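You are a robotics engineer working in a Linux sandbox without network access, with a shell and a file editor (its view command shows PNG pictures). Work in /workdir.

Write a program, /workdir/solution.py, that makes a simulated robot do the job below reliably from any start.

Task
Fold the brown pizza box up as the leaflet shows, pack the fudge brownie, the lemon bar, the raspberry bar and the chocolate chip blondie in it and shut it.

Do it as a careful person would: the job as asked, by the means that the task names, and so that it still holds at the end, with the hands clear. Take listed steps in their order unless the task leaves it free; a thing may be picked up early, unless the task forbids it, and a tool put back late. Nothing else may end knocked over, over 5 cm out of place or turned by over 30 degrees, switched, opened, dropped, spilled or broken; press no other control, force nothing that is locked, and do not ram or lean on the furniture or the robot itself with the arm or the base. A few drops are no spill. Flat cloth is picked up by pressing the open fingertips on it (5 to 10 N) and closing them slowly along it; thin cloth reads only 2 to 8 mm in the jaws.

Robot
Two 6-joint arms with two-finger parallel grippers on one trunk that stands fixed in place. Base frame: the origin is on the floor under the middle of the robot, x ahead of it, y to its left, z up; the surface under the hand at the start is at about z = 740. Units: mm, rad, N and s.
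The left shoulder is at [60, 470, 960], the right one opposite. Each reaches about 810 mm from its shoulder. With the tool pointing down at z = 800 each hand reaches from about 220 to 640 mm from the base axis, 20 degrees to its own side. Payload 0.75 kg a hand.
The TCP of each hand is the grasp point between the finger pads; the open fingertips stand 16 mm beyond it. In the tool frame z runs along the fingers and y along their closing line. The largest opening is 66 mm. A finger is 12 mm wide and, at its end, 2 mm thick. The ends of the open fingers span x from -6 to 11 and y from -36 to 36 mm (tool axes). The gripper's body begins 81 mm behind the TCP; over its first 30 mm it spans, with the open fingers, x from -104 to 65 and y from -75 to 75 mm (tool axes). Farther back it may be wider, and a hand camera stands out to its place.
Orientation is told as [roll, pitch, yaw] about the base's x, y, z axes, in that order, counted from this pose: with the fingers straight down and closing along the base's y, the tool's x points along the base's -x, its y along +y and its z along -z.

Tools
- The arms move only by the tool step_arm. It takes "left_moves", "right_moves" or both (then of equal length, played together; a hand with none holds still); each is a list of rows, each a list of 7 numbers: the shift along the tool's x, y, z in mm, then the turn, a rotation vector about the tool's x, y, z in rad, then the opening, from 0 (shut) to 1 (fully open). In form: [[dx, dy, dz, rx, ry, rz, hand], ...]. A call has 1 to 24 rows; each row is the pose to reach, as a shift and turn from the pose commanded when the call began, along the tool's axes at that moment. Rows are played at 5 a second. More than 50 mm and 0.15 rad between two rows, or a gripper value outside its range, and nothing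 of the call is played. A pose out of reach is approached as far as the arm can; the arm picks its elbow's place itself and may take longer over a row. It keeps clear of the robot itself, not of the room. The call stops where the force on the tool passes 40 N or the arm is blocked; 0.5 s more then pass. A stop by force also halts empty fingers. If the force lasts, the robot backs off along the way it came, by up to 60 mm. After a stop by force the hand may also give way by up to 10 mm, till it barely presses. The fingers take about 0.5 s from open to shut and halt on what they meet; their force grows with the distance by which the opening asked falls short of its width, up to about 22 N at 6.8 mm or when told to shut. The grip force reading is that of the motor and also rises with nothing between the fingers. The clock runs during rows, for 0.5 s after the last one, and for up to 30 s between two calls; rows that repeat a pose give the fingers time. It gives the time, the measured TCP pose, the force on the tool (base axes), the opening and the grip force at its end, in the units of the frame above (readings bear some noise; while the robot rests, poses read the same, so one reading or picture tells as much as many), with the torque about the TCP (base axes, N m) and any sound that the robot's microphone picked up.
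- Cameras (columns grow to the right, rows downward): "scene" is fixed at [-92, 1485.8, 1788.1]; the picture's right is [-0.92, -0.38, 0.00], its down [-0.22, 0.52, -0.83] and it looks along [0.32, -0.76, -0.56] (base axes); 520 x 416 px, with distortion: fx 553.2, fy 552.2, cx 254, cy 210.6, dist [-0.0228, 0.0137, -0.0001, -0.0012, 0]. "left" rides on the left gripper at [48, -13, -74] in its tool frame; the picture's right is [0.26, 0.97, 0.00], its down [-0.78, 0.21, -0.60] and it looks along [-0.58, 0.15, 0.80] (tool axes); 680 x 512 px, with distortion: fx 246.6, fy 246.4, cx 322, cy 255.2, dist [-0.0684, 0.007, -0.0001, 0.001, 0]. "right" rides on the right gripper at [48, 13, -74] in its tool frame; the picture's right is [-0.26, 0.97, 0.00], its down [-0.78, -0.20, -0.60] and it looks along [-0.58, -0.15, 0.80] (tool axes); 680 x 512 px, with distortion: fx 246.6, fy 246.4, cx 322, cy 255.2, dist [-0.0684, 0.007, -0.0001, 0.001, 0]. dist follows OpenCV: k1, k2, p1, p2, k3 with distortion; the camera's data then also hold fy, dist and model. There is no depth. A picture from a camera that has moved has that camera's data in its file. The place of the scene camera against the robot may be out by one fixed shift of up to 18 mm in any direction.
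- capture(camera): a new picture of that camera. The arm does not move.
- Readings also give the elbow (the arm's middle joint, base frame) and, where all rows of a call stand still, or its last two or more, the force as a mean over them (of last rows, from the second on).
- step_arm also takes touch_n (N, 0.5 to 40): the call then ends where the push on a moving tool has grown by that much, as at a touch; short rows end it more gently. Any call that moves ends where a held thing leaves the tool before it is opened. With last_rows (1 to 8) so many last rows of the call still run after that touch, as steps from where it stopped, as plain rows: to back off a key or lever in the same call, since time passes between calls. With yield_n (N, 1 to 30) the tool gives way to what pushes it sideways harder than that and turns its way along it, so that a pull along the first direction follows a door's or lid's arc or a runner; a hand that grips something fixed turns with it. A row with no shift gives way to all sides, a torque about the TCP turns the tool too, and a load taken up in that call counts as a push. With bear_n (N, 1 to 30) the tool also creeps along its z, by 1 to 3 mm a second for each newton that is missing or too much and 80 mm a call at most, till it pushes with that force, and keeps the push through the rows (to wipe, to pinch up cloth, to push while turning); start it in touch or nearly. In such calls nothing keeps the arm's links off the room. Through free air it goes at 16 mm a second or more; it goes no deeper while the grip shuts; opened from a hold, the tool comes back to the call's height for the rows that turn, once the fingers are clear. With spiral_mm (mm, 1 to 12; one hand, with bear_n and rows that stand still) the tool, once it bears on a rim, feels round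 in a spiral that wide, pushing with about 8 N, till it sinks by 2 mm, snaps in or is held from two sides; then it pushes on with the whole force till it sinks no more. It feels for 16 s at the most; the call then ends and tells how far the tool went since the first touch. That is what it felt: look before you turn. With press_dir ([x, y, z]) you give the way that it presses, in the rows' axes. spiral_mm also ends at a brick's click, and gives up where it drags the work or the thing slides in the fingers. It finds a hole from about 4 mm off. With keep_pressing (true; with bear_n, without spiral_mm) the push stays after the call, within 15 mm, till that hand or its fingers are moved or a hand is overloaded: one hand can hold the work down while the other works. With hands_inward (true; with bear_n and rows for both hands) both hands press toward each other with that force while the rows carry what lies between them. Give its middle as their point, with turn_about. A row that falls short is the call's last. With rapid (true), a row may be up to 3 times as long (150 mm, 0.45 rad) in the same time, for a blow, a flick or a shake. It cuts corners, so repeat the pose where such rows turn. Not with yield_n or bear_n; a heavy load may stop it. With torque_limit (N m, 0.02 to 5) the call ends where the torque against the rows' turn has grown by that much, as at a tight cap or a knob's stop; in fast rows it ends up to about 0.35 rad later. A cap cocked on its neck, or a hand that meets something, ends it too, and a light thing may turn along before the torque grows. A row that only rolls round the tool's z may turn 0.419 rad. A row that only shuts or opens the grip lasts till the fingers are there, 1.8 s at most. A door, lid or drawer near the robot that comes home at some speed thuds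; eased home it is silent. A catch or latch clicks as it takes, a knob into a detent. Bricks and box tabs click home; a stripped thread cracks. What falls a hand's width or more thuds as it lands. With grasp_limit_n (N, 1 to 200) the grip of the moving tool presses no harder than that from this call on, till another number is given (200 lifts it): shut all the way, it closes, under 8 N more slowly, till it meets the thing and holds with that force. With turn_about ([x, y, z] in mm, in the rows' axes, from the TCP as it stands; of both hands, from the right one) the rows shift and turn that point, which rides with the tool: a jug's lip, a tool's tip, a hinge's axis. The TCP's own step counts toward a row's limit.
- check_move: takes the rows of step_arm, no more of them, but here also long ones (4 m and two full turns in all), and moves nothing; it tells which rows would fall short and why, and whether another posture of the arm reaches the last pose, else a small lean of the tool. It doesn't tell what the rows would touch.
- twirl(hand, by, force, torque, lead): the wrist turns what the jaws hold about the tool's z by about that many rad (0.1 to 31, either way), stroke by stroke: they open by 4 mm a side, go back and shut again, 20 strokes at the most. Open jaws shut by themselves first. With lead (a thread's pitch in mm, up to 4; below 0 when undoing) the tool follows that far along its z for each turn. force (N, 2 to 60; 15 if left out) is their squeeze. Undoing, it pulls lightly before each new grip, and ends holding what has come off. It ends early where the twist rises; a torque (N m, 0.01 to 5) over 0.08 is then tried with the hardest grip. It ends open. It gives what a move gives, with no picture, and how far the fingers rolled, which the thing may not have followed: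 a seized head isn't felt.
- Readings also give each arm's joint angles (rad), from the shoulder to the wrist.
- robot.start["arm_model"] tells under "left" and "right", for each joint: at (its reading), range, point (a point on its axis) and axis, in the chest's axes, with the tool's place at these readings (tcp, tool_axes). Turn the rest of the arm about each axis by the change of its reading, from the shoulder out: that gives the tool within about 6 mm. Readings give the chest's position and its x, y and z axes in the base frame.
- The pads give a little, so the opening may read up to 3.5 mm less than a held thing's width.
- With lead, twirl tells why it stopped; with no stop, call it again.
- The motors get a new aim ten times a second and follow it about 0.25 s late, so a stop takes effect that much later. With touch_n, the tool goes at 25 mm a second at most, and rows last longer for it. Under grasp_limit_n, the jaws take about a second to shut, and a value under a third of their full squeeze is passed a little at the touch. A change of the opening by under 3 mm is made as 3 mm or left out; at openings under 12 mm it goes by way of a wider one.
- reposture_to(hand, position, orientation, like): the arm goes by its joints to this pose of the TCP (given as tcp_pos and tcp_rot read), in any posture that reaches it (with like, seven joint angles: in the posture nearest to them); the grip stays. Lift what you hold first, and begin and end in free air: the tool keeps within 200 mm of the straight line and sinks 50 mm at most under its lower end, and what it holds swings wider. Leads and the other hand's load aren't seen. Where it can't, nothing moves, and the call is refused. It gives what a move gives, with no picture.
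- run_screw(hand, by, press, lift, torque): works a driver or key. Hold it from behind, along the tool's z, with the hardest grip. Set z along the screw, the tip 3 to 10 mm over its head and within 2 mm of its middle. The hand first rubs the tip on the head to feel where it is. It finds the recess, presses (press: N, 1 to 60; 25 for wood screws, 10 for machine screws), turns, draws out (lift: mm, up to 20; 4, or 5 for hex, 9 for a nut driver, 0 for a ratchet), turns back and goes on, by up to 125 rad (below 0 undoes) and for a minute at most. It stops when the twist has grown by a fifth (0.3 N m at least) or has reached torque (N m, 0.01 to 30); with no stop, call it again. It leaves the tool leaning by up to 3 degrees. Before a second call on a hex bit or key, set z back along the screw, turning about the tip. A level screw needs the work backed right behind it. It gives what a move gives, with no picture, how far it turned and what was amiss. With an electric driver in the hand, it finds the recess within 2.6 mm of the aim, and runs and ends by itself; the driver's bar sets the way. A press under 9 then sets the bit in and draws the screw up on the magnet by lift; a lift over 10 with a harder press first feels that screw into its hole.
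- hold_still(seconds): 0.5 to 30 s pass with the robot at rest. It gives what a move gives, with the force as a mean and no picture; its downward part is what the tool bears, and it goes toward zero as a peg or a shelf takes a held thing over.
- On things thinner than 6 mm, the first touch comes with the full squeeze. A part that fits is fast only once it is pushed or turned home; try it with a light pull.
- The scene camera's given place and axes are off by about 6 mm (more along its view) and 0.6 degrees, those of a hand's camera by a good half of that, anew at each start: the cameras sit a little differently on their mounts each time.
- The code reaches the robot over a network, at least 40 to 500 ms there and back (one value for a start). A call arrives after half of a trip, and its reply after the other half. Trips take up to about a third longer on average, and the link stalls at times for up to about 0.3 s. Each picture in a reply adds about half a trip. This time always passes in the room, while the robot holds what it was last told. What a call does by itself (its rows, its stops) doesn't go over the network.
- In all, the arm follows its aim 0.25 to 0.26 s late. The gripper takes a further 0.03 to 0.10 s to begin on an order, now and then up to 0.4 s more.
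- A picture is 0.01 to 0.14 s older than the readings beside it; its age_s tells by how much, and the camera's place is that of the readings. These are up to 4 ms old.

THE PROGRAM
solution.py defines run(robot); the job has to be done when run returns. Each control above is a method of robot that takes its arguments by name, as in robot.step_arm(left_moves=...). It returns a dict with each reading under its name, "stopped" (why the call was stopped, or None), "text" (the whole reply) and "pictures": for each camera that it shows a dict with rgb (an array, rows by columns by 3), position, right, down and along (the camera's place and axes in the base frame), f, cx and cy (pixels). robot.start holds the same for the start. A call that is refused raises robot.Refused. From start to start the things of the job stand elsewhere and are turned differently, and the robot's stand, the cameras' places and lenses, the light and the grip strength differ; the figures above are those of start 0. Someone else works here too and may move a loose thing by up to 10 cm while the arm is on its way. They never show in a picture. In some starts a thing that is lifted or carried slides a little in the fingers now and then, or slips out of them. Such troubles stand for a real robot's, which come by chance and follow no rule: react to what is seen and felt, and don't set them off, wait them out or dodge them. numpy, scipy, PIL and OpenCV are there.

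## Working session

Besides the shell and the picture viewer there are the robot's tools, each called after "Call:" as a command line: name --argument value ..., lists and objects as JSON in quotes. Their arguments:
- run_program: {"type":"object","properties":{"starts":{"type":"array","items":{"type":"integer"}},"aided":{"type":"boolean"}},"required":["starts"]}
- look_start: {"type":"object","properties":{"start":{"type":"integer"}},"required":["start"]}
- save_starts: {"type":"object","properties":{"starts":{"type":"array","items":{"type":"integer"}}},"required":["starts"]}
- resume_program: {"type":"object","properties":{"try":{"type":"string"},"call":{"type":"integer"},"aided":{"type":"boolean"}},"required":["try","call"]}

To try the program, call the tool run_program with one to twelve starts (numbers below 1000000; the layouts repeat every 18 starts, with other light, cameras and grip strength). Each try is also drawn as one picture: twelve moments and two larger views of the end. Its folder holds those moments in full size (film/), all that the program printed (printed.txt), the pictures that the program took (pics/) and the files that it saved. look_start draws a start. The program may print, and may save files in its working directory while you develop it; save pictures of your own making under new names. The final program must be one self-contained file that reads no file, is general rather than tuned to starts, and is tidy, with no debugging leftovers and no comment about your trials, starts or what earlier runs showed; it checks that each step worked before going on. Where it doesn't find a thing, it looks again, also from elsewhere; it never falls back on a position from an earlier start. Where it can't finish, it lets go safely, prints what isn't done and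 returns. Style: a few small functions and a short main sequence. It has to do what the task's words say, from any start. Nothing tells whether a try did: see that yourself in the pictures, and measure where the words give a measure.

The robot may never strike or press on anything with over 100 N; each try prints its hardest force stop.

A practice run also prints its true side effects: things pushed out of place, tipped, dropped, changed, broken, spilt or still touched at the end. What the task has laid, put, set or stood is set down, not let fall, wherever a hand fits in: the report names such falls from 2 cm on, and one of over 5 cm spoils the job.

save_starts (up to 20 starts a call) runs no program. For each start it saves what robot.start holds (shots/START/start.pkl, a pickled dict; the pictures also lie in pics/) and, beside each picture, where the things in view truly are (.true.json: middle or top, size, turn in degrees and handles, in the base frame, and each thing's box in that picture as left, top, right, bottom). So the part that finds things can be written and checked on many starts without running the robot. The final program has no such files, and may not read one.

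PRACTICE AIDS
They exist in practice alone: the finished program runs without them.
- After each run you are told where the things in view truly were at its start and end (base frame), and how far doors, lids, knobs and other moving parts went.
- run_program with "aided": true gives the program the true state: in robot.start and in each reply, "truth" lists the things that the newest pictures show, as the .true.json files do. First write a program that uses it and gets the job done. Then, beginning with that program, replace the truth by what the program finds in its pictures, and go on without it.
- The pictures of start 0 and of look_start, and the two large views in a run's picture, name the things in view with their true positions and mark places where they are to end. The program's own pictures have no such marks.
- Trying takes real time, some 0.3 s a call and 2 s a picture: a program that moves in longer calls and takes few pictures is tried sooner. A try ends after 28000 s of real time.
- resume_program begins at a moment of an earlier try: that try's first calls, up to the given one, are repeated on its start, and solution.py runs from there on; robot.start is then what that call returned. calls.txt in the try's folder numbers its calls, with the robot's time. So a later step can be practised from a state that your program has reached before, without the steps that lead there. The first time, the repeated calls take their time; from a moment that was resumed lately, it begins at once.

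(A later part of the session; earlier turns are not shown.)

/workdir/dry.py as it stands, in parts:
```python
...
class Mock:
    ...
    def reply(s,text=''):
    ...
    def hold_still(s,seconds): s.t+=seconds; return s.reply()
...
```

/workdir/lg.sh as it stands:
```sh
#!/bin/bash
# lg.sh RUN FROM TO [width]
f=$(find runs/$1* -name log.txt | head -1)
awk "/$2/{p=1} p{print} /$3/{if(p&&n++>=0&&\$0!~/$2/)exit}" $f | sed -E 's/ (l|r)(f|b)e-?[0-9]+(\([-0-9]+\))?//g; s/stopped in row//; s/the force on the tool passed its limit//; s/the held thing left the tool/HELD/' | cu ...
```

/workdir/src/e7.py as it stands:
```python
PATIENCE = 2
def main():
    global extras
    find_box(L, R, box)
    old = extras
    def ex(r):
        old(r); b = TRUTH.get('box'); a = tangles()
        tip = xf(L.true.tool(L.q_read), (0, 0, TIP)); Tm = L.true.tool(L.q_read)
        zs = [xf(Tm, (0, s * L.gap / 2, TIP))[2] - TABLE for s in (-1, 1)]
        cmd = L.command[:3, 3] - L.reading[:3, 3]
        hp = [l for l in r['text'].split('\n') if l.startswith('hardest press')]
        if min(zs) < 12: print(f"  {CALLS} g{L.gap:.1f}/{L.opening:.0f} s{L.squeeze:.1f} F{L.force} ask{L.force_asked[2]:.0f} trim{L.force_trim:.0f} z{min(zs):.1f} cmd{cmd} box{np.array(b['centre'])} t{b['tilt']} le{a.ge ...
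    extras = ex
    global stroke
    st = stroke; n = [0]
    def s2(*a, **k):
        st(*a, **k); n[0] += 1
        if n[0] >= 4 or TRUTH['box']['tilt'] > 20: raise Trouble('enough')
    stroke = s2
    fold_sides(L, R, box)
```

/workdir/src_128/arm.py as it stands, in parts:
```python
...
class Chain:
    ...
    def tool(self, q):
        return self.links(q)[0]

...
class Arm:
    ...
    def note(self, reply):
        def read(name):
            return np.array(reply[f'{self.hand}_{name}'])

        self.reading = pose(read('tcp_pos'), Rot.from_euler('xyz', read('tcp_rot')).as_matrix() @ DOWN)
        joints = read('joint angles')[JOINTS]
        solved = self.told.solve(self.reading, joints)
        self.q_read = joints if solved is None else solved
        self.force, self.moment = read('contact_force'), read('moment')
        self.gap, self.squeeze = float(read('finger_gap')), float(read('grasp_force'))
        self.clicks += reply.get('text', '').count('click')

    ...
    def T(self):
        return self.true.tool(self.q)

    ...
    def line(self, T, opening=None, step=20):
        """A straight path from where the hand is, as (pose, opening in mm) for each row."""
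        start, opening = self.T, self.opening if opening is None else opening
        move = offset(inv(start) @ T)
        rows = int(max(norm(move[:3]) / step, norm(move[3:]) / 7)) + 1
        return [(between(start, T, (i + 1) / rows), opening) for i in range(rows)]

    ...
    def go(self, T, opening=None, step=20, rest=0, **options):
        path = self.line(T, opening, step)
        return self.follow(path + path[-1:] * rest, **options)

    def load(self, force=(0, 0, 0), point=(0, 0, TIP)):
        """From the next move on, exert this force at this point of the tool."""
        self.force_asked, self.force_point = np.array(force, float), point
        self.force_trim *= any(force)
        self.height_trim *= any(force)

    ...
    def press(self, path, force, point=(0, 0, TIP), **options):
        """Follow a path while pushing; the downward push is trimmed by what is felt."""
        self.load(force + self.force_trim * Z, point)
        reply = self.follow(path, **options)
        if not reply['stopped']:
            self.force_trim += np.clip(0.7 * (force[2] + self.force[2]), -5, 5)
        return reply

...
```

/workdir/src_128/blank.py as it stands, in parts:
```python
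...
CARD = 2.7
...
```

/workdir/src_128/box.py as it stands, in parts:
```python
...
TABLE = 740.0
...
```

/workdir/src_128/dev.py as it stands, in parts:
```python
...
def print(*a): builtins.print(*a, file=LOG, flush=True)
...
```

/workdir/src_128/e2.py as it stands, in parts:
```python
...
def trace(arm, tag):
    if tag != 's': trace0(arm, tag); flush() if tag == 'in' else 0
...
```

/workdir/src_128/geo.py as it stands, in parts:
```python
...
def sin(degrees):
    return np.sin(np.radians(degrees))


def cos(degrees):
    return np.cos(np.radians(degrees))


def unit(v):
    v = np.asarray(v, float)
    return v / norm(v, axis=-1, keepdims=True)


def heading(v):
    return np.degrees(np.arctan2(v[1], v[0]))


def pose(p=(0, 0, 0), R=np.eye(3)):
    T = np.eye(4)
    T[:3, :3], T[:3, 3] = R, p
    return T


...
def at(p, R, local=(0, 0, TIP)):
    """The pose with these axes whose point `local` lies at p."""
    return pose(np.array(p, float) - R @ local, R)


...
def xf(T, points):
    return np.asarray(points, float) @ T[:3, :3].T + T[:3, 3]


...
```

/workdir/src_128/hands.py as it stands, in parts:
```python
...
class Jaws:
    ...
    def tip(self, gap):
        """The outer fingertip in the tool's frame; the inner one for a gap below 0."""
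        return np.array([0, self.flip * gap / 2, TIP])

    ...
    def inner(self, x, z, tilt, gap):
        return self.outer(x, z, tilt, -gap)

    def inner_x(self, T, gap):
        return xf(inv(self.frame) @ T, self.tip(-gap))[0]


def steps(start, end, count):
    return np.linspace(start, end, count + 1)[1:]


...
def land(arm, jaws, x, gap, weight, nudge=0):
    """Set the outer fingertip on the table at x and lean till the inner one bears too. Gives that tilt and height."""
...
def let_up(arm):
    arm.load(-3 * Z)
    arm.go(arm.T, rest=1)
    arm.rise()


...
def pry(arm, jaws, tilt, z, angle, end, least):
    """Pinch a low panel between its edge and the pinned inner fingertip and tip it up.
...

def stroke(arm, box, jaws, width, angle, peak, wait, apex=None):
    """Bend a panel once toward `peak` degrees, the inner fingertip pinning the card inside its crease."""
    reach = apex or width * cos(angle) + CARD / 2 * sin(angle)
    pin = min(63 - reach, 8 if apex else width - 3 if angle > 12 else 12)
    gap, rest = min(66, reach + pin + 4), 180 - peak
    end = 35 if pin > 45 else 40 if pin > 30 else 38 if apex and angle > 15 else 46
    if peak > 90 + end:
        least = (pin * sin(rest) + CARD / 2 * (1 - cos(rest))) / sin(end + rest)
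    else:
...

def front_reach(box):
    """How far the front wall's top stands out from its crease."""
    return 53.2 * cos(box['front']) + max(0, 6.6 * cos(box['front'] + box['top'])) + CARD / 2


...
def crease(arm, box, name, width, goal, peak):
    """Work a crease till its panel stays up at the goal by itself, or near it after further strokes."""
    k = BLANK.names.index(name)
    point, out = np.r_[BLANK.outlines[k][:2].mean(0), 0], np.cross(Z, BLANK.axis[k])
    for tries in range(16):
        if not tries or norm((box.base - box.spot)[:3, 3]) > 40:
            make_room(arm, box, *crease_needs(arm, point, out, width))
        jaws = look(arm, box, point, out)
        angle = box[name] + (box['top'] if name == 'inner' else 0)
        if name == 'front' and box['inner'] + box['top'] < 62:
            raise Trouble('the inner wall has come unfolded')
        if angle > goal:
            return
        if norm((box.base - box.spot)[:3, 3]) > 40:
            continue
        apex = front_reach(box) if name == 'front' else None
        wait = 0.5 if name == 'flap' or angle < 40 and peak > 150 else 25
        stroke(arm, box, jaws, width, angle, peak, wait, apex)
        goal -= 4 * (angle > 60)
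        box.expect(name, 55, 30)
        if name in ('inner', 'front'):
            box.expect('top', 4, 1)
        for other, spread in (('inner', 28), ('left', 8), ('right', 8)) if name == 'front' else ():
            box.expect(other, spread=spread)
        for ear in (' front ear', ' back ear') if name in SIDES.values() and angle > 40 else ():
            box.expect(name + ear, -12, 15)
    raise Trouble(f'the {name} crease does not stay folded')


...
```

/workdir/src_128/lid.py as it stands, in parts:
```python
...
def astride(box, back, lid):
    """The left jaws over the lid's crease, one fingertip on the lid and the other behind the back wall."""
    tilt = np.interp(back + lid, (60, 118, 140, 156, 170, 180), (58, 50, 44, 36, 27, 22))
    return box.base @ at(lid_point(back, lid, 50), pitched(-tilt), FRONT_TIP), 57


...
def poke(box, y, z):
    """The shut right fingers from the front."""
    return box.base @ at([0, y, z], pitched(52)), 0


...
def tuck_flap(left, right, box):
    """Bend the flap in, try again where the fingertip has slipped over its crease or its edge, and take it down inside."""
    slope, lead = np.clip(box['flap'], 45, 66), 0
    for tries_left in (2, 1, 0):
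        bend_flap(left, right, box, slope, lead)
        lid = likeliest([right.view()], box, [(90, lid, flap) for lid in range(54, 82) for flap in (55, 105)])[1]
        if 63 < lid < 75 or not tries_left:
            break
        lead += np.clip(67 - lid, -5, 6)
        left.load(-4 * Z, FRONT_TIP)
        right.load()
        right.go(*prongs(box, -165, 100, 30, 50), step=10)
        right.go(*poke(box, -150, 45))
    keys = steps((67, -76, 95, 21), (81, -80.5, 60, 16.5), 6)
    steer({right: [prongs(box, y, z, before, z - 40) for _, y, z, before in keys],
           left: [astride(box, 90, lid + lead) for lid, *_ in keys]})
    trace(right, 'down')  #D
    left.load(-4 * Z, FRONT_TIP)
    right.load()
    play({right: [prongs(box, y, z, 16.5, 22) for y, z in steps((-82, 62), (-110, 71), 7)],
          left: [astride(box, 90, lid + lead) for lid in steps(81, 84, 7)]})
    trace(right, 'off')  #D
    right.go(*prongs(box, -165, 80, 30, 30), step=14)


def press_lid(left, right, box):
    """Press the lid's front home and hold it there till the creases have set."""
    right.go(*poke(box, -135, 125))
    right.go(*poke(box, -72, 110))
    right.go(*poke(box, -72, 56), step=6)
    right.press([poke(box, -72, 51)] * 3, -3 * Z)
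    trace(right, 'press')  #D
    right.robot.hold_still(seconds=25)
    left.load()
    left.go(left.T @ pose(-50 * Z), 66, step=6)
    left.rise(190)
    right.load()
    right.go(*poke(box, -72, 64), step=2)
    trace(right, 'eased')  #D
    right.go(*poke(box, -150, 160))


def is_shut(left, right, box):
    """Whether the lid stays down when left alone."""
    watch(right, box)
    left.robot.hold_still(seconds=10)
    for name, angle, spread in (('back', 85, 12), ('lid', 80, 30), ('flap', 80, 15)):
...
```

```bash
cd /workdir && for p in "23 943" "29 887" "30 923" "30 858" "19 566" "33 137"; do set -- $p; echo "== $p"; grep -B3 -A2 "! $2 " runs/129_start$1/log.txt | sed -E 's/ (l|r)(f|b)e-?[0-9]+(\([-0-9]+\))?//g' | cut -c1-190; done; sed -n 1,40p src/front.py; cat src/room.py
```

```text
== 23 943
     wall<94,-46,-5,0>[g2 F0 ]
932 1582s  [510  99] 26 sh0.89 err [0.1 1.2] 0.2 to90(81) in90(98) le91 ri91 rw96
935 1585s  [509  99] 26 sh0.84 err [-0.3  1.2] 0.3 to90(81) in90(98) le90 ri91 rw95
   ! 943 ['stopped in row 2 (left hand): the force on the tool passed its limit at 41 N ; ']
     a8[g55 F26 lw14] a24<3,1,0,0>[g54 F26 lw35] a46<5,3,0,0>[g49 F27 lw61] f46[g49 F18 ]
975 1636s  [519 104] 27 sh0.81 err [-0.7  0.6] 0.1 to90(81) in90(98) le90 lw28 ri91 rw95
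== 29 887
     wall<98,-47,-5,1>[g2 F1 ]
869 1451s  [491  67] 20 sh0.92 err [-0.2 -0.2] -0.0 to90(81) in90(98) le89 rw96
872 1455s  [491  68] 20 sh0.90 err [-0.5  0.1] 0.1 to90(81) in90(98) le88 rw95
   ! 887 ['stopped in row 4 (left hand): the force on the tool passed its limit at 41 N ; ']
     a8[g54 F26 lw13] a24<4,1,0,0>[g52 F25 lw34] a46<4,1,0,0>[g48 F25 lw60] f46[g48 F24 ]
914 1508s  [502  71] 22 sh0.86 err [ 0.3 -0.2] -0.6 to90(81) in90(98) le89 lw27 rw94
== 30 923
     wall<83,-59,-2,0>[g2 F-0 ]
904 1770s  [521  98] 30 sh0.93 err [2.1 0.7] 0.3 to90(80) in90(99) le90 rw98
907 1774s  [520  97] 30 sh0.87 err [ 1.5 -0.1] 0.4 to90(80) in90(99) le88 rw97
   ! 923 ['stopped in row 3 (left hand): the force on the tool passed its limit at 43 N ; ']
   ! 926 ['stopped in row 2 (left hand): the force on the tool passed its limit at 45 N ; ']
     a8[g51 F27 lw13] a24[g50 F25 lw32] a46<3,2,0,0>[g47 F28 lw58] f46[g47 F23 ]
== 30 858
     a8[g56 F26 rw15] a24<-3,-2,0,0>[g54 F23 rw36] a46<-5,-2,1,0>[g50 F28 rw63] f46[g49 F15 ]
837 1637s  [438 158] 30 sh0.92 err [ 1.4 -0.5] 0.2 to90(80) in90(99) le91 rw28(32)
     a8[g54 F24 rw49] a24[g38 F12 rw88]
   ! 858 ['stopped in row 3 (left hand): the force on the tool passed its limit at 40 N ; ']
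     f46<-3,-6,3,0>[g6 F21 rw125]
866 1684s  [431 151] 32 sh0.92 err [ 0.9 -1.3] 0.6 to90(80) in90(99) le90 rw67
== 19 566
527 940s  [436 273] 5 sh0.97 err [ 1.  -0.4] 0.4 to4(2) in80(83) le86 ri71
530 943s  [437 273] 5 sh0.96 err [1.5 0.3] 0.3 to4(2) in79(83) le86 ri69
     a8<-1,8,0,0>[g62 F25 fr12,in88] a24<-1,4,0,0>[g61 F29 fr28,in92]
   ! 566 ['stopped in row 7 (left hand): the force on the tool passed its limit at 40 N ; ']
     a46<-1,8,0,0>[g58 F7 fr48,in95] f46[g57 F26 ]
573 1005s  [433 293] 5 sh0.96 err [ 1.3 -0.7] 0.1 fr19 to4(2) in80(84) le86 ri69
== 33 137
     a8[g55 F24 ri40] a24[g50 F20 ri62]
   ! 136 ['stopped in row 7 (left hand): the held thing left the tool; ']
     a46[g33 F8 ri104]
   ! 137 ['stopped in row 3 (left hand): the force on the tool passed its limit at 48 N ; ']
     f46[g36 F1 ri100] f46[g13 F30 ri127] f46[g7 F28 ri139,rbe-8,rfe-8]
147 200s  [381 160] 34 sh0.93 err [-1. -1.] 0.4 ri78
# ---------------------------------------------------------------- the front wall
PROD = leaning(70, 80)


def crease_front(left, right, box):
    """Work the creases of the inner wall and of the front wall, so that they give when the wall is rolled."""
    crease(left, box, 'inner', 52.3, 82, 146)
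    crease(left, box, 'front', 60, 46, 94)


def prod(box, y, z):
    """The shut right fingers coming from the front near the wall's left end, their lower corner at (y, z)."""
    return box.base @ at([-62, y, z], PROD, (11, 0, TIP))


def along_chain(y, links):
    """The point (y, z) that is reached from a crease at y by (length, angle from the table) links."""
    return np.array([y, CARD / 2]) + sum(length * np.array([np.sign(y) * cos(a), sin(a)]) for length, a in links)


def bear_on_wall(right, box, weight, rows=3, z=57):
    """Press the front wall's top down and a little inward."""
    push = -weight * Z + min(7, 0.3 * weight) * box.base[:3, 1]
    right.press([(prod(box, -82, z), 0)] * rows, push, (15, 0, 0))
    trace(right, f'N{weight}')  #D


def stand_front(left, right, box):
    """Tip the front wall upright between the left jaws, and hand it over to the right fingers on its top."""
    jaws = look(left, box, [45, -96.5, 0], -Y, 130)
    right.go(right.T, 0)
    right.travel(prod(box, -190, 130))
    tilt, z = land(left, jaws, min(front_reach(box) + 4, 52), 66, 18)
    x = jaws.inner_x(left.T, 66)
    gap = 59.8 * sin(38) - x * cos(38) - 7
    for start, end in (((tilt, 66), (30, 66)), ((30, 66), (38, gap))):
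        left.press([(jaws.inner(x, z, a, g), g) for a, g in steps(start, end, 8)], -18 * Z, jaws.tip(-60), grasp_limit_n=10)
        trace(left, f'a{end[0]}')  #D
    right.go(prod(box, -82, 85))
    right.go(prod(box, -82, 70), step=8)
# ---------------------------------------------------------------- room to work in
def from_above(views, points, bias=4):
    """The colours of points (rows, columns, 3), mostly from the pictures that look straight down on them."""
    total, colour = 1e-15, 0
    for view in views:
        pixels, rays = view.pixels(points), unit(points - view.T[:3, 3])
        weight = (rays[..., 2:] ** bias) * ((view.read(view.clear, pixels) > 0.99) & (rays @ view.T[:3, 2] > 0.3))[..., None]
        total = total + weight
        colour = colour + weight * np.stack([view.read(view.rgb[..., k], pixels) for k in range(3)], -1)
    return (colour / total).astype(np.float32)


def square(size):
    return np.ones((size, size), np.uint8)


def spread(spots, points, shift=1):
    return np.einsum('sij,nj->sni', spots[:, :3, :3], points) + shift * spots[:, None, :3, 3]


def apart(spots, base):
    """How far the blank's two ends, lying at each spot, are from where they are at this pose."""
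    return norm((spots - base) @ np.transpose([(0, -200, 0, 1), (0, 350, 0, 1)]), axis=1).mean(1)


class Room:
    """The table's front edge, and how far each place is from the things that stand about."""

    CELLS = np.mgrid[100:800:4, -500:900:4, TABLE:TABLE + 1].T[0].swapaxes(0, 1)

    def __init__(self, views, box):
        colour = from_above(views, self.CELLS)
        green = colour[..., 1]
        bare = (colour.min(2) > 0.8 * colour.max(2)) & (green > 0.72)
        bare &= green > 0.9 * cv2.morphologyEx(green, cv2.MORPH_CLOSE, square(5))
        card = BLANK.flat_panel(xf(inv(box.base), self.CELLS).reshape(-1, 3)).reshape(bare.shape) >= 0
        card = cv2.dilate(card.astype(np.uint8), square(5)) > 0
        x = self.CELLS[..., 0]
        ahead = ~card & (abs(self.CELLS[..., 1] - 200) < 400)
        self.edge = x[np.argmax((bare & ahead).sum(1) > 0.7 * ahead.sum(1)), 0]
        taken = (~bare & ~card & (x > self.edge + 24)).astype(np.uint8)
        _, label, stats, _ = cv2.connectedComponentsWithStats(taken)
        taken = cv2.morphologyEx(taken * (stats[label, cv2.CC_STAT_AREA] > 8), cv2.MORPH_CLOSE, square(9))
        taken |= np.maximum.accumulate(taken * (x > 500))
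        self.gaps = 4 * (cv2.distanceTransform(1 - taken, cv2.DIST_L2, 5) - cv2.distanceTransform(taken, cv2.DIST_L2, 5))

    def clearance(self, points):
        cells = (points[..., :2] - self.CELLS[0, 0, :2]) / 4
        return map_coordinates(self.gaps, [cells[..., 0], cells[..., 1]], order=1, mode='nearest')

    def keep_free(self, point, radius):
        self.gaps = np.minimum(self.gaps, norm((self.CELLS - point)[..., :2], axis=2) - radius)

    def crowding(self, box, spots, shove=pose()):
        """How badly the card, lying at each spot and shoved along, crowds the things around it."""
        card = placed(BLANK.frames(np.eye(4), box.angles), BLANK.owner, BLANK.point)[BLANK.crease < 0][::3]
        card = card[card[:, 2] < 70]
        return (14 - self.clearance(spread(spots, np.r_[card, xf(shove, card)])).min(1)).clip(0) ** 2 / 64

    def best_spot(self, box, touches, shove, turning):
        """The best spot near the box for touches (arm, tip, pointing), and how much bother it has and saves.
        To turn the box at all adds the bother `turning`."""
        spots = np.array([box.base] + [on_table(x, y, yaw) for x in range(320, 541, 10) for y in range(60, 341, 10)
                                       for yaw in [box.yaw, *range(-30, 31, 5)]])
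        bother = self.crowding(box, spots, shove) + apart(spots, box.base) / 150
        bother += turning * (abs(spots[:, 1, 0] - box.base[1, 0]) > 0.001)
        for arm, tip, pointing in touches:
            tips = spread(spots, [tip])[:, 0]
            bother += arm.strain(tips, spread(spots, [pointing], 0)[:, 0])
            if tip[2] < 1:
                bother += (np.maximum(22 - self.clearance(tips), self.edge + 20 - tips[:, 0]).clip(0) / 5) ** 2
        for k in bother.argsort()[:60]:
            way = self.crowding(box, np.array([between(box.base, spots[k], t) for t in np.linspace(0, 1, 6)]))
            bother[k] += way.max() - max(way[0], way[-1])
        return spots[bother.argmin()], bother.min(), bother[0] - bother.min()
```

```bash
cd /workdir && for s in 19 26 29 30 31 33 23; do echo "== $s"; ./lg.sh 129_start$s "mark ready" "zzzz" 1500 | grep -v "^    \[\|mark" | sed -E 's/s\[g5[0-9] /[/g; s/,?(l|r)be[0-9]+//g' | cut -c1-900; done
```

```text
== 19
     [F0 li57,ba90] [F1 li60] [F-0 li63] [F-0 ] tipped[g57 F0 ] caught[g66 F2 li68] [F-2 fl69] [F-2 fl75] [F-2 fl80] [F-1 fl84] bent[g54 F2 ] [F-2 li68,fl103] [F-0 fl108] [F0 ] in[g58 F2 ] [F3 li69] [F5 ] [F8 li74] [F9 li76] [F8 li79] [F10 li82,fl110] down[g22 F1 ] off[g26 F-2 li86,fl93] press[g0 F4 li92,fl89] eased[g0 F-2 ]
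1308 2247s  [373 268] -5 sh0.76 err [-1.4  1. ] 0.9 to90(80) in90(99) ba90 li83(92) fl88 le93(89) ri88
== 26
     [F2 ba90,li54] [F2 li57] [F2 ] [F2 ] tipped[g57 F1 ] caught[g66 F2 li67] [F-0 fl73] [F1 fl76] [F1 fl82] [F1 li67,fl91] bent[g54 F3 ] [F5 ba90,li62,fl97] [F8 fl99] [F8 ] in[g57 F-0 ] s<-1,-6,1,0>[g57 F2 ba87,li67,fl63] [F1 ] [F2 ] [F0 ] tipped[g57 F2 ba90,li66] caught[g66 F2 li68] [F-0 ba87,li72,fl69] [F-0 li74,fl72] [F-1 fl74] [F1 fl77] bent[g54 F2 ] [F-0 fl91] [F0 fl99] [F0 ba90,li72,fl113] in[g57 F2 ] [F2 ] [F2 ] [F1 fl111] [F2 ] [F3 fl108] [F10 ] down[g23 F-0 ] off[g23 F-3 li92,fl88] press[g0 F5 ] eased[g0 F-2 ]
1329 2286s  [449 142] 9 sh0.62>0.62>0.62 err [-1.6  0.7] -0.3 to90(86) ba92 li88(93) fl73(87) le94(90) lw87(94)
== 29
     [F2 ba90,li51] [F2 li55] [F1 ] [F1 ] tipped[g57 F2 ] caught[g66 F2 li68,fl66] [F1 fl75] [F2 fl81] [F0 fl87] [F3 li67,fl92] bent[g54 F2 ] [F2 ba90,fl104] [F4 fl107] [F7 ] in[g57 F2 ] [F8 li69,fl109] [F8 li71] [F8 li74] [F12 li78,fl112] [F18 li81,fl115] [F14 li84] down[g22 F-5 ] off[g25 F-2 li92,fl88] press[g0 F6 ] eased[g0 F-2 ]
1393 2319s  [454 152] 5 sh0.79 err [-0.1  0.9] -0.4 to90(81) in90(98) ba90 li85(92) fl80(88) le91 lw84(95)
== 30
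     [F2 ba90,li55] [F1 li60] [F-0 li62] [F-1 ] tipped[g57 F-1 ] caught[g66 F2 li67] [F-2 fl73] [F-2 fl79] [F-2 fl84] [F-2 li66,fl92] bent[g54 F1 ] [F-2 fl105] [F-1 fl107] [F2 ] in[g57 F3 ] [F3 li68] [F3 ] [F8 li71] [F8 li74] [F7 li76] [F10 li79] down[g23 F4 ] off[g23 F-2 li84,fl94] press[g0 F7 li92,fl89] eased[g0 F-3 ]
1429 2768s  [418 220] -5 sh0.77 err [-0.5  1.1] -0.2 to89(80) in90(100) ba90 li83(92) fl87 le92 lw88(94)
== 31
     [F2,li58,ba90] [F1 li62] [F1 ] [F0 ] tipped[g57 F-0 ] caught[g66 F2 li68] [F-3 fl68] [F-3 fl74] [F-1 fl80] [F0 li72,fl85] bent[g54 F3 ] [F0 fl101] [F0 li68,ba90,fl109] [F0 ] in[g58 F2 ] [F4 li71] [F4 li72] [F8 li74] [F10 li76] [F10 li79] [F12 li80] down[g23 F1 ] off[g23 F-3 li89,fl91] press[g0 F5 li91,fl89] eased[g0 F-3 ]
1369 2406s  [411 208] -1 sh0.77 err [-3.   2.2] 0.7 to90(79) in90(100) ba90 li83(92) fl87 le93(90) lw87(94) rw90(95)
== 33
     [F3 ba90,li56] [F1 li58] [F1 ] [F1 ] tipped[g57 F0 ] caught[g66 F2 li69] [F-1 fl71] [F-0 fl75] [F0 fl82] [F2 ba88,li72,fl87] bent[g54 F4 ] [F0 li67,fl102] [F3 ba90,li65,fl107] [F7 ] in[g57 F3 ] [F8 li68] [F9 li70] [F8 li73,fl111] [F6 ] [F10 li78] [F17 li80] down[g23 F-2 ] off[g26 F-2 li92,fl89] press[g0 F8 ] eased[g0 F-2 ]
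1274 2264s  [463 147] -1 sh0.76 err [-3.2  0. ] -0.0 to90(78) in90(101) ba90 li83(92) fl81(88) le93(90)
== 23
     [F2,li54,ba90] [F0 li56] [F2 ] [F0 ] tipped[g57 F0 ] caught[g66 F2 li68] [F-1 fl70] [F-1 li71,fl74] [F0 fl80] [F0 fl85] bent[g54 F3 ] [F1 li64,ba89,fl100] [F3 ] [F5 ] in[g57 F-1 ] s<-1,-9,1,0>[g57 F3 ba86,fl61] [F2 ] [F3 ] [F2 ] tipped<-1,6,0,0>[g57 F1 ba90] caught[g66 F1 li68] [F1 li70,ba88,fl69] [F1 fl76] [F2 fl80] [F4 fl85] bent[g54 F2 ] [F2 li75,fl96] [F3 fl103] [F3 li71,ba90,fl114] in[g57 F2 ] [F12 li73,fl116] [F10 li75] [F16 li78,fl119] [F16 li80] [F18 li82] [F16 li84,fl116] down[g22 F-8 ] off[g25 F-3 li92,fl89] press[g0 F5 ] eased[g0 F-2 ]
1488 2480s  [452 154] 6 sh0.66>0.66>0.66 err [-0.7  8.4] 0.1 to90(81) in90(98) ba92(90) li88(93) fl79(88) le87(90) lw80(93)
```

```bash
cd /workdir && sed -n 40,107p src/front.py; grep -n "PLACES\|SLOTS\|BARS *=" -A3 src/bars.py | head -30; sed -n '/^def put_in/,$p' src/bars.py
```

```text
    right.go(prod(box, -82, 70), step=8)
    right.go(prod(box, -82, 63), step=3)
    for weight in (6, 13, 20):
        bear_on_wall(right, box, weight, z=61)
    left.load(-3 * Z)
    left.go(jaws.inner(x, z + 1, 38, 66), 66, step=3, rest=1)
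    left.load()
    left.go(jaws.inner(x - 18, 18, 38, 66), step=6)
    left.go(jaws.inner(x - 70, 90, 38, 66), step=14)
    trace(left, 'out')  #D
    return jaws


def roll_in(left, right, box, jaws):
    """Turn the inner wall down with the left hand while the right one presses its tabs into their slots.

    The crease on top is stiff. It gives a little more each time that the jaws ease off under the push.
    """
    # The outer fingertip's x and z and the opening, then the pushes that follow.
    keys = [((10, 100, 56), ()), ((10, 54, 56), (24,)), ((3, 49, 48), ()), ((3, 40, 43), (28,)), ((2.5, 30, 37), ()),
            ((2, 20, 24), (30,)), ((2, 15, 16), (30,))]
    keys += [((2, 15, 9.5), (33, 34, 34)), ((2, 15, 14.5), (34, 14))] * 7
    left.go(jaws.outer(10, 100, 0, 56), 56)
    clicks = right.clicks
    for (start, _), (end, weights) in zip(keys, keys[1:]):
        left.load(-2 * Z, jaws.tip(-40))
        path = [(jaws.outer(x, z, 0, gap), gap) for x, z, gap in steps(start, end, 5)]
        left.follow(path + path[-1:] * (5 if end[2] < 20 else 0), grasp_limit_n=14)
        trace(left, f'z{end[1]}')  #D
        if left.force[2] > 18:
            break
        for weight in weights:
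            if right.clicks == clicks:
                bear_on_wall(right, box, weight, 8 if weight > 33 else 3)
        if right.clicks > clicks:
            for weight in (20, 27, 27):
                bear_on_wall(right, box, weight, z=55)
            break
    right.load()
    right.go(prod(box, -82, 80), step=4)
    right.go(prod(box, -190, 130))
    left.load()
    left.go(left.T, 66, rest=2)
    left.rise(100)
    return right.clicks > clicks


def lock_front(left, right, box):
    """Stand the front wall up and roll the inner wall over till its tabs hold."""
    for _ in range(4):
        make_room(left, box, [(left, (45, -140, 0), -Z), (left, (45, -75, CARD), -sin(38) * Y - cos(38) * Z),
                              (right, (-62, -150, 110), PROD[:, 2]), (right, (-62, -80, 45), PROD[:, 2])])
        for sx, side in SIDES.items():
            if box[side] < 87:
                take_wall(left, box, sx)
        mark('square')  #D
        clicked = roll_in(left, right, box, stand_front(left, right, box))
        watch(right, box)
        for name, angle in (('front', 90), ('top', 88), ('inner', 90)) if clicked else (('front', 55), ('top', 25), ('inner', 85)):
            box.expect(name, angle, 4 if clicked else 15)
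        look(left, box, [0, -96.5, 0], -Y, 130)
        if box['front'] > 82:
            for name in ('front', 'top', 'inner', 'left', 'right', 'left front ear', 'right front ear'):
                box.expect(name, 90, 0.2)
            return
    raise Trouble('the front wall does not lock')


3:BARS = {'fudge brownie': (0.33, 0.15, -1.15), 'lemon bar': (0.08, 0.84, 0),
4-        'raspberry bar': (0.98, -0.11, -1.3), 'chocolate chip blondie': (0.23, 0.51, -0.25)}
5-# The same for card and for the table, each in light and in shade.
6-GROUNDS = [(0.18, 0.29, -0.35), (0.22, 0.31, -1.2), (0, 0, 0), (0, 0, -1.2)]
7:SLOTS = [(36, -38), (-36, -38), (36, 39), (-36, 39)]
8-BAR, BAR_TOP, BAR_GRIP = np.array([64, 42]), TABLE + 22.5, TABLE + 8
9-
10-
--
189:    make_room(left, box, [(left, (*slot, 10), -Z) for slot in SLOTS])
190-    box.spread[:] = 0.2
191-    for round_ in range(20):
192-        views = overlook(left, right, box, relay, round_)
--
201:            slot = max(SLOTS, key=lambda slot: min([norm(box.point(*slot, 22) - other) for other in others] + [68]))
202-            place = seen[name] if strain(seen[name]) < 3 else pass_over(views, left, right, box, name, seen[name])
203-            if place:
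204-                put_in(left, box, name, place, slot)
def put_in(left, box, name, place, slot):
    _, toward, tilt = best_grip(left, *place, (0, 8, 15))
    if pick(left, name, place[0], toward, tilt):
        carry(left, gripping(box.point(*slot, 0), box.yaw - 90, tilt, -2.5), 62)
    left.rise(60)


def pack_bars(left, right, box):
    """Bring the bars into the box one by one, going each time by what is seen."""
    def strain(place):
        return best_grip(left, *place, (0, 8, 15))[0]

    spots = box.room.CELLS[::2, ::2].reshape(-1, 3)
    relay = best_relay(left, right, spots, np.minimum(box.room.clearance(spots), spots[:, 0] - box.room.edge) - 6, 26)[1]
    box.room.keep_free(relay, 66)
    make_room(left, box, [(left, (*slot, 10), -Z) for slot in SLOTS])
    box.spread[:] = 0.2
    for round_ in range(20):
        views = overlook(left, right, box, relay, round_)
        places = {name: find_bar(views, name, (box.room.edge - 30, -420), (780, 420)) for name in BARS}
        seen = {name: place for name, place in places.items() if place}
        loose = [name for name in seen if not is_packed(box, *seen[name])]
        if len(seen) == len(BARS) and not loose:
            return
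        if loose and (len(seen) == len(BARS) or round_ % 3 == 2):
            name = min(loose, key=lambda name: strain(seen[name]))
            others = [place[0] for other, place in seen.items() if other != name]
            slot = max(SLOTS, key=lambda slot: min([norm(box.point(*slot, 22) - other) for other in others] + [68]))
            place = seen[name] if strain(seen[name]) < 3 else pass_over(views, left, right, box, name, seen[name])
            if place:
                put_in(left, box, name, place, slot)
        if round_ > 9: raise Trouble('rounds')  #D
    raise Trouble('not all the bars are in the box')
```

```bash
cd /workdir && cat > t40.py <<'EOF'
import re, sys, glob, numpy as np
for f in sorted(glob.glob(f'runs/{sys.argv[1]}_start*/log.txt')):
    L = open(f).read().split('\n')
    k = [i for i, l in enumerate(L) if 'mark pack_bars' in l]
    if not k: continue
    k = k[0]
    bars = re.findall(r'(\w+)\((-?\d+),(-?\d+),(-?\d+) ', L[k - 1])
    m = [re.search(r'\[ *(\d+) +(\d+)\] (-?\d+) sh', l) for l in L[:k]]; m = [x for x in m if x][-1]
    bx, by, yaw = map(float, m.groups()); c, s = np.cos(np.radians(yaw)), np.sin(np.radians(yaw))
    print(f[9:16], ' '.join(f"{n}({c*(float(x)-bx)+s*(float(y)-by):.0f},{-s*(float(x)-bx)+c*(float(y)-by):.0f},{(float(a)-yaw)%180-90:.0f})" for n, x, y, a in bars))
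EOF
python t40.py 129; grep -n "def is_packed" -A6 src/bars.py
```

```text
start19 fud(36,-37,1) lem(-34,-39,-2) ras(35,37,0) chi(-33,37,0)
start22 fud(-35,36,-1) lem(-34,-42,-1) ras(33,36,3) chi(37,-42,-1)
start23 fud(-34,38,0) lem(-35,-38,0) ras(37,37,2) chi(38,-38,0)
start24 fud(-35,36,2) lem(37,36,1) ras(-33,-41,3) chi(38,-39,1)
start26 fud(-34,36,0) lem(-37,-41,2) ras(36,34,3) chi(35,-41,0)
start28 fud(34,-39,1) lem(-34,-41,1) ras(36,37,3) chi(-36,37,-1)
start29 fud(37,-38,2) lem(35,36,0) ras(-38,-40,-2) chi(-36,38,0)
start30 fud(36,-40,0) lem(-35,-39,-1) ras(36,38,2) chi(-34,37,-1)
start31 fud(-35,-41,0) lem(37,-36,0) ras(-36,36,0) chi(35,36,0)
start33 fud(-35,-41,-2) lem(36,-38,0) ras(-35,39,2) chi(35,38,0)
153:def is_packed(box, middle, yaw):
154-    """Whether a bar lies on the floor clear of where the wings and the flap come down."""
155-    corners = middle + BAR / 2 * [(1, 1), (1, -1), (-1, 1), (-1, -1)] @ turn(Z, yaw).T[:2]
156-    return abs(xf(inv(box.base), corners)[:, :2] - 2 * Y[:2]).max() < 80
157-
158-
159-def pass_over(views, left, right, box, name, place):
```

```bash
cd /workdir && python - <<'EOF'
import re
p='src/hands.py'; s=open(p).read()
def rep(a,b):
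    global s
    assert s.count(a)==1,(s.count(a),a)
    s=s.replace(a,b)
rep('''        return xf(inv(self.frame) @ T, self.tip(-gap))[0]
''','''        return xf(inv(self.frame) @ T, self.tip(-gap))[0]

    def tilt(self, T):
        return heading((-T[2, 2], T[:3, 2] @ self.out))
''')
a=s.index('def stroke(arm, box'); b=s.index('def front_reach')
s=s[:a]+'''def ease_off(arm, jaws, x, z, tilt):
    """Take the weight off the inner fingertip, since it digs in as the jaws open, and let the panel back."""
    arm.force_trim = max(arm.force_trim, 0)
    arm.press([(arm.T, arm.opening)] * 4, -8 * Z, jaws.tip(-60))
    trace(arm, 'u')  #D
    for _ in range(4):
        keys = steps((jaws.tilt(arm.T), arm.gap), (tilt, 66), 5 + int(66 - arm.gap) // 8)
        if not arm.press([(jaws.inner(x, z, a, g), g) for a, g in keys], -8 * Z, jaws.tip(-60))['stopped']:
            break


def stroke(arm, box, jaws, width, angle, peak, wait, apex=None):
    """Bend a panel once toward `peak` degrees, the inner fingertip pinning the card inside its crease."""
    reach = apex or width * cos(angle) + CARD / 2 * sin(angle)
    pin = min(63 - reach, 8 if apex else width - 3 if angle > 12 else 12)
    gap, rest = min(66, reach + pin + 4), 180 - peak
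    end = 35 if pin > 45 else 40 if pin > 30 else 38 if apex and angle > 15 else 46
    if peak > 90 + end:
        least = (pin * sin(rest) + CARD / 2 * (1 - cos(rest))) / sin(end + rest)
    else:
        least = (pin - width * cos(rest)) * cos(end) + width * sin(rest) * sin(end) + 1
    nudge = 14 + max(0, 52 * cos(angle + box['top'] + box['inner'])) if apex else 0
    tilt, z = land(arm, jaws, reach - 4 if apex else gap - pin, gap, 26 if angle < 40 else 18, nudge)
    x = first = jaws.inner_x(arm.T, gap)
    folded = angle > 40
    if not folded:
        x, tilt, folded = pry(arm, jaws, tilt, z, angle, end, least)
    if folded:
        half = max(tilt, 0.8 * end), 0.75 * arm.gap + 0.25 * least
        for key in (half, *steps(half, (end, least), 2)):
            if arm.force[2] < 10:  # After a stop some push is left in the arm.
                arm.force_trim = max(arm.force_trim, 0) + 6
            path = [(jaws.inner(x, z, a, g), g) for a, g in steps((jaws.tilt(arm.T), arm.gap), key, 6)]
            arm.press(path, -20 * Z, jaws.tip(-60), grasp_limit_n=14)
            trace(arm, f'f{key[0]:.0f}')  #D
        arm.robot.hold_still(seconds=wait)
    ease_off(arm, jaws, x, z, 25 if folded else min(tilt, 36))
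    trace(arm, 'o')  #D
    slid = min(x - first + gap - reach - pin, 0) * jaws.out
    back = np.r_[(box.spot - box.base)[:2, 3], 0] - slid
    back *= 50 / max(norm(back), 50)
    if norm(back) > 8:
        arm.press(arm.line(pose(back) @ arm.T, step=7), -12 * Z + 5 * unit(back), jaws.tip(-60))
        slid = slid + back
    box.base = pose(slid) @ box.base
    if apex and angle > 15:
        arm.load(-3 * Z)
        arm.go(arm.T, rest=1)
        arm.load()
        arm.go(arm.T @ pose(-100 * Z), step=10)
    else:
        let_up(arm)


'''+s[b:]
rep('''        if not tries or norm((box.base - box.spot)[:3, 3]) > 40:
            make_room''','''        if not tries or box.drift > 20:
            make_room''')
rep('''        if norm((box.base - box.spot)[:3, 3]) > 40:
            continue''','''        if box.drift > 20:
            continue''')
open(p,'w').write(s)

p='src/lid.py'; s=open(p).read()
rep('''           left: [astride(box, 90, lid + lead) for lid, *_ in keys]})''','''           left: [astride(box, 90, lid + lead / 2) for lid, *_ in keys]})''')
rep('''          left: [astride(box, 90, lid + lead) for lid in steps(81, 84, 7)]})''','''          left: [astride(box, 90, lid + lead / 2) for lid in steps(81, 84, 7)]})''')
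rep('''    """Press the lid's front home and hold it there till the creases have set."""
    right.go(*poke(box, -135, 125))
    right.go(*poke(box, -72, 110))
    right.go(*poke(box, -72, 56), step=6)
    right.press([poke(box, -72, 51)] * 3, -3 * Z)
    trace(right, 'press')  #D
''','''    """Press the lid's front home and hold it there till the creases have set.

    If it stays high, the flap stands on a bar; the lid is let up a little, so that the flap springs forward.
    """
    right.go(*poke(box, -135, 125))
    right.go(*poke(box, -72, 110))
    for tries_left in (3, 2, 1, 0):
        right.go(*poke(box, -72, 56), step=6)
        right.press([poke(box, -72, 51)] * 3, -3 * Z)
        height = right.true.tool(right.q_read)[2, 3] - TABLE
        trace(right, f'press{height:.0f}')  #D
        if height < 67 or not tries_left:
            break
        left.load()
        right.load()
        left.go(*astride(box, 90, 77), step=4)
        right.go(*poke(box, -72, 92), step=6, rest=4)
        trace(right, 'up')  #D
        left.go(*astride(box, 90, 84), step=4)
''')
open(p,'w').write(s)

p='src/bars.py'; s=open(p).read()
rep('SLOTS = [(36, -38), (-36, -38), (36, 39), (-36, 39)]','SLOTS = [(36, -31), (-36, -31), (36, 44), (-36, 44)]')
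open(p,'w').write(s)
EOF
sed -n 1,60p src/box.py; grep -n "^def heading" -A4 src/geo.py
```

```text
# ---------------------------------------------------------------- finding the box
TABLE = 740.0
EVERY_EDGE = np.ones(len(BLANK.owner), bool)


def on_table(x, y, yaw):
    return pose([x, y, TABLE], turn(Z, yaw))


def slide_to_fit(views, base, angles, span, swing):
    """Shift and turn the box on the table till card is where it should be and table is round it."""
    frames = BLANK.frames(base, angles)
    card = placed(frames, BLANK.face_owner, BLANK.face)
    around = xf(base, np.mgrid[-200:201:20, -270:440:20, 0:1].reshape(3, -1).T)
    tests = []
    for view in views:
        bare = around[np.isinf(BLANK.hits(frames, view.T[:3, 3], around).min(0))]
        tests.append((view, cv2.GaussianBlur((view.card - 0.5) * view.clear, (0, 0), 2.5),
                      xf(inv(base), np.r_[card, bare]), np.r_[np.ones(len(card)), -np.ones(len(bare))]))

    def score(B):
        return sum(view.read(image, view.pixels(xf(B, points))) @ signs for view, image, points, signs in tests)

    count = 4 if span > 60 else 2
    step = np.array([span, span, swing]) / count
    while step[0] > 2.5:
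        moves = np.mgrid[(slice(-count, count + 1),) * 3].reshape(3, -1).T * step
        base = max((base @ pose([x, y, 0], turn(Z, yaw)) for x, y, yaw in moves), key=score)
        step, count = step / 2, 2 if step[0] > 12 else 1
    return base


def fit_edges(views, base, angles, expected, spread, slack, reaches, chosen=EVERY_EDGE):
    """Refine the box's pose and creases on its edges; also how sure that is, and what share of them is found."""
    start, prior = base, 1 / np.r_[slack, spread] ** 2
    for reach in reaches:
        frames = BLANK.frames(base, angles)
        pivots = np.r_[[base[:3, 3]] * 3, placed(frames, np.arange(len(angles)), BLANK.hinge)]
        pins = np.radians(np.r_[base[:3, :3].T, placed(frames, np.arange(len(angles)), BLANK.axis, 0)])
        found = []
        for view in views:
            index, point, normal, outline, miss, strength = view.matches(frames, angles, chosen, reach)
            slope = np.stack([((view.pixels(point + 0.1 * e) - view.pixels(point)) * normal).sum(1) * 10
                              for e in (X, Y, Z)], 1)
            turning = np.einsum('nkj,nj->nk', np.cross(pins, point[:, None] - pivots), slope)
            turning[:, 3:] *= BLANK.moves[:, BLANK.owner[index]].T
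            found.append((np.c_[slope @ base[:3, :3], turning], miss, strength > 0.3, outline))
        J, miss, good, outline = map(np.concatenate, zip(*found))
        noise, change = np.where(outline, 1.15, 2.8), np.zeros(len(prior))
        for _ in range(3):
            weight = good / noise ** 2 / (1 + ((miss - J @ change) / (noise * (0.2 * reach + 0.3))) ** 2)
            sureness = J.T * weight @ J + np.diag(prior)
            pull = np.r_[offset(inv(base) @ start), expected - angles] * prior
            change = np.linalg.solve(sureness, J.T @ (weight * miss) + pull)
        base, angles = base @ nudged(change[:6]), angles + change[6:]
    return base, angles, sureness, (good & outline & (abs(miss) < 1.2)).sum() / max(outline.sum(), 80)


def scan_crease(views, base, angles, k, expected, spread):
    """The angle of crease k at which the panels that it carries best match the pictures."""
29:def heading(v):
30-    return np.degrees(np.arctan2(v[1], v[0]))
31-
32-
33-def pose(p=(0, 0, 0), R=np.eye(3)):
```

```bash
cd /workdir && sed -n 66,121p src/box.py
```

```text
            _, _, pixel, normal, outline = view.edges(frames, tried, BLANK.moves[k, BLANK.owner])
            total += (view.strength(pixel, normal, outline, 2)[1].max(1) - 0.36) @ (1 + outline) + view.cover(frames) / 150
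        return total

    lowest = -50 if 'ear' in BLANK.names[k] else -3
    return max(np.arange(max(expected - 2.5 * spread, lowest), min(expected + 2.5 * spread, 130), 2.5), key=score)


class Box:
    """What is known of the box: the pose of its floor and the angle of each crease."""

    def __init__(self):
        self.base = self.spot = on_table(430, 220, 0)
        self.room = None
        self.angles, self.spread = np.zeros(len(BLANK.names)), np.full(len(BLANK.names), 0.2)

    def __getitem__(self, name):
        return self.angles[BLANK.names.index(name)]

    @property
    def yaw(self):
        return heading(self.base[:3, 0])

    def point(self, *local):
        return xf(self.base, local)

    def expect(self, name, angle=None, spread=8):
        k = BLANK.names.index(name)
        self.angles[k], self.spread[k] = self.angles[k] if angle is None else angle, spread

    def fit(self, views, span, swing, spread):
        """The box as pictures show it this near to where it was: (share of its edges found, pose, angles, their spread)."""
        slack, open_ = [30, 30, 0.6, 0.15, 0.15, 10], np.flatnonzero(spread > 6)
        base = slide_to_fit(views, on_table(*self.base[:2, 3], self.yaw), self.angles, span, swing)
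        settled = ~BLANK.moves[open_].any(0)[BLANK.owner]
        base, angles, _, _ = fit_edges(views, base, self.angles, self.angles, spread, slack, (10, 5, 3), settled)
        for k in 2 * sorted(open_, key=lambda k: -spread[k]):
            angles[k] = scan_crease(views, base, angles, k, self.angles[k], spread[k])
        base, angles, sureness, share = fit_edges(views, base, angles, self.angles, spread, slack, (5, 3, 2, 2))
        return share, base, angles, np.hypot(np.sqrt(np.diag(inv(sureness)))[6:], np.where(spread > 0.3, 3, 0))

    def locate(self, views):
        """Update from pictures, if the box is found in them. Where they fit badly, more may have changed."""
        self.before = self.base, self.angles.copy(), self.spread.copy()  #D
        doubt = np.where(self.spread > 0.3, np.maximum(self.spread, 16), self.spread)
        best = self.fit(views, 24, 8, self.spread)
        self.share = best[0]; self.alt = ''  #D
        for wider in ((130, 40, self.spread), (24, 8, doubt)):
            if best[0] < 0.7:
                best = max(best, self.fit(views, *wider), key=lambda fit: fit[0] + 0.08 * (fit is best))
                self.alt += f'>{best[0]:.2f}'  #D
        if best[0] > 0.55:
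            _, self.base, self.angles, self.spread = best
        return best[0] > 0.55
```

```bash
cd /workdir && python - <<'EOF'
def edit(p, *pairs):
    s=open(p).read()
    for a,b in pairs:
        assert s.count(a)==1,(s.count(a),a)
        s=s.replace(a,b)
    open(p,'w').write(s)
edit('src/box.py', ('''    def point(self, *local):''','''    @property
    def drift(self):
        """How far the box has slid from the spot that it was put at."""
        return norm((self.base - self.spot)[:3, 3])

    def point(self, *local):'''))
edit('src/arm.py', ('''        self.clicks += reply.get('text', '').count('click')''','''        self.stopped = reply.get('stopped')
        self.clicks += reply.get('text', '').count('click')'''))
edit('src/hands.py', ('''            if arm.force[2] < 10:  # After a stop some push is left in the arm.''','''            if arm.stopped:  # Some push is left in the arm then.'''),
 ('''    arm.press([(arm.T, arm.opening)] * 4, -8 * Z, jaws.tip(-60))''','''    arm.press([(arm.T, arm.opening)] * 4, -10 * Z, jaws.tip(-60))'''),
 ('''        if not arm.press([(jaws.inner(x, z, a, g), g) for a, g in keys], -8 * Z, jaws.tip(-60))['stopped']:
''','''        arm.press([(jaws.inner(x, z, a, g), g) for a, g in keys], -10 * Z, jaws.tip(-60))
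        if not arm.stopped:
'''))
edit('src/e7.py', ('n[0] >= 4','n[0] >= 6'))
EOF
python mk.py e7
```

```text
(no output)
```

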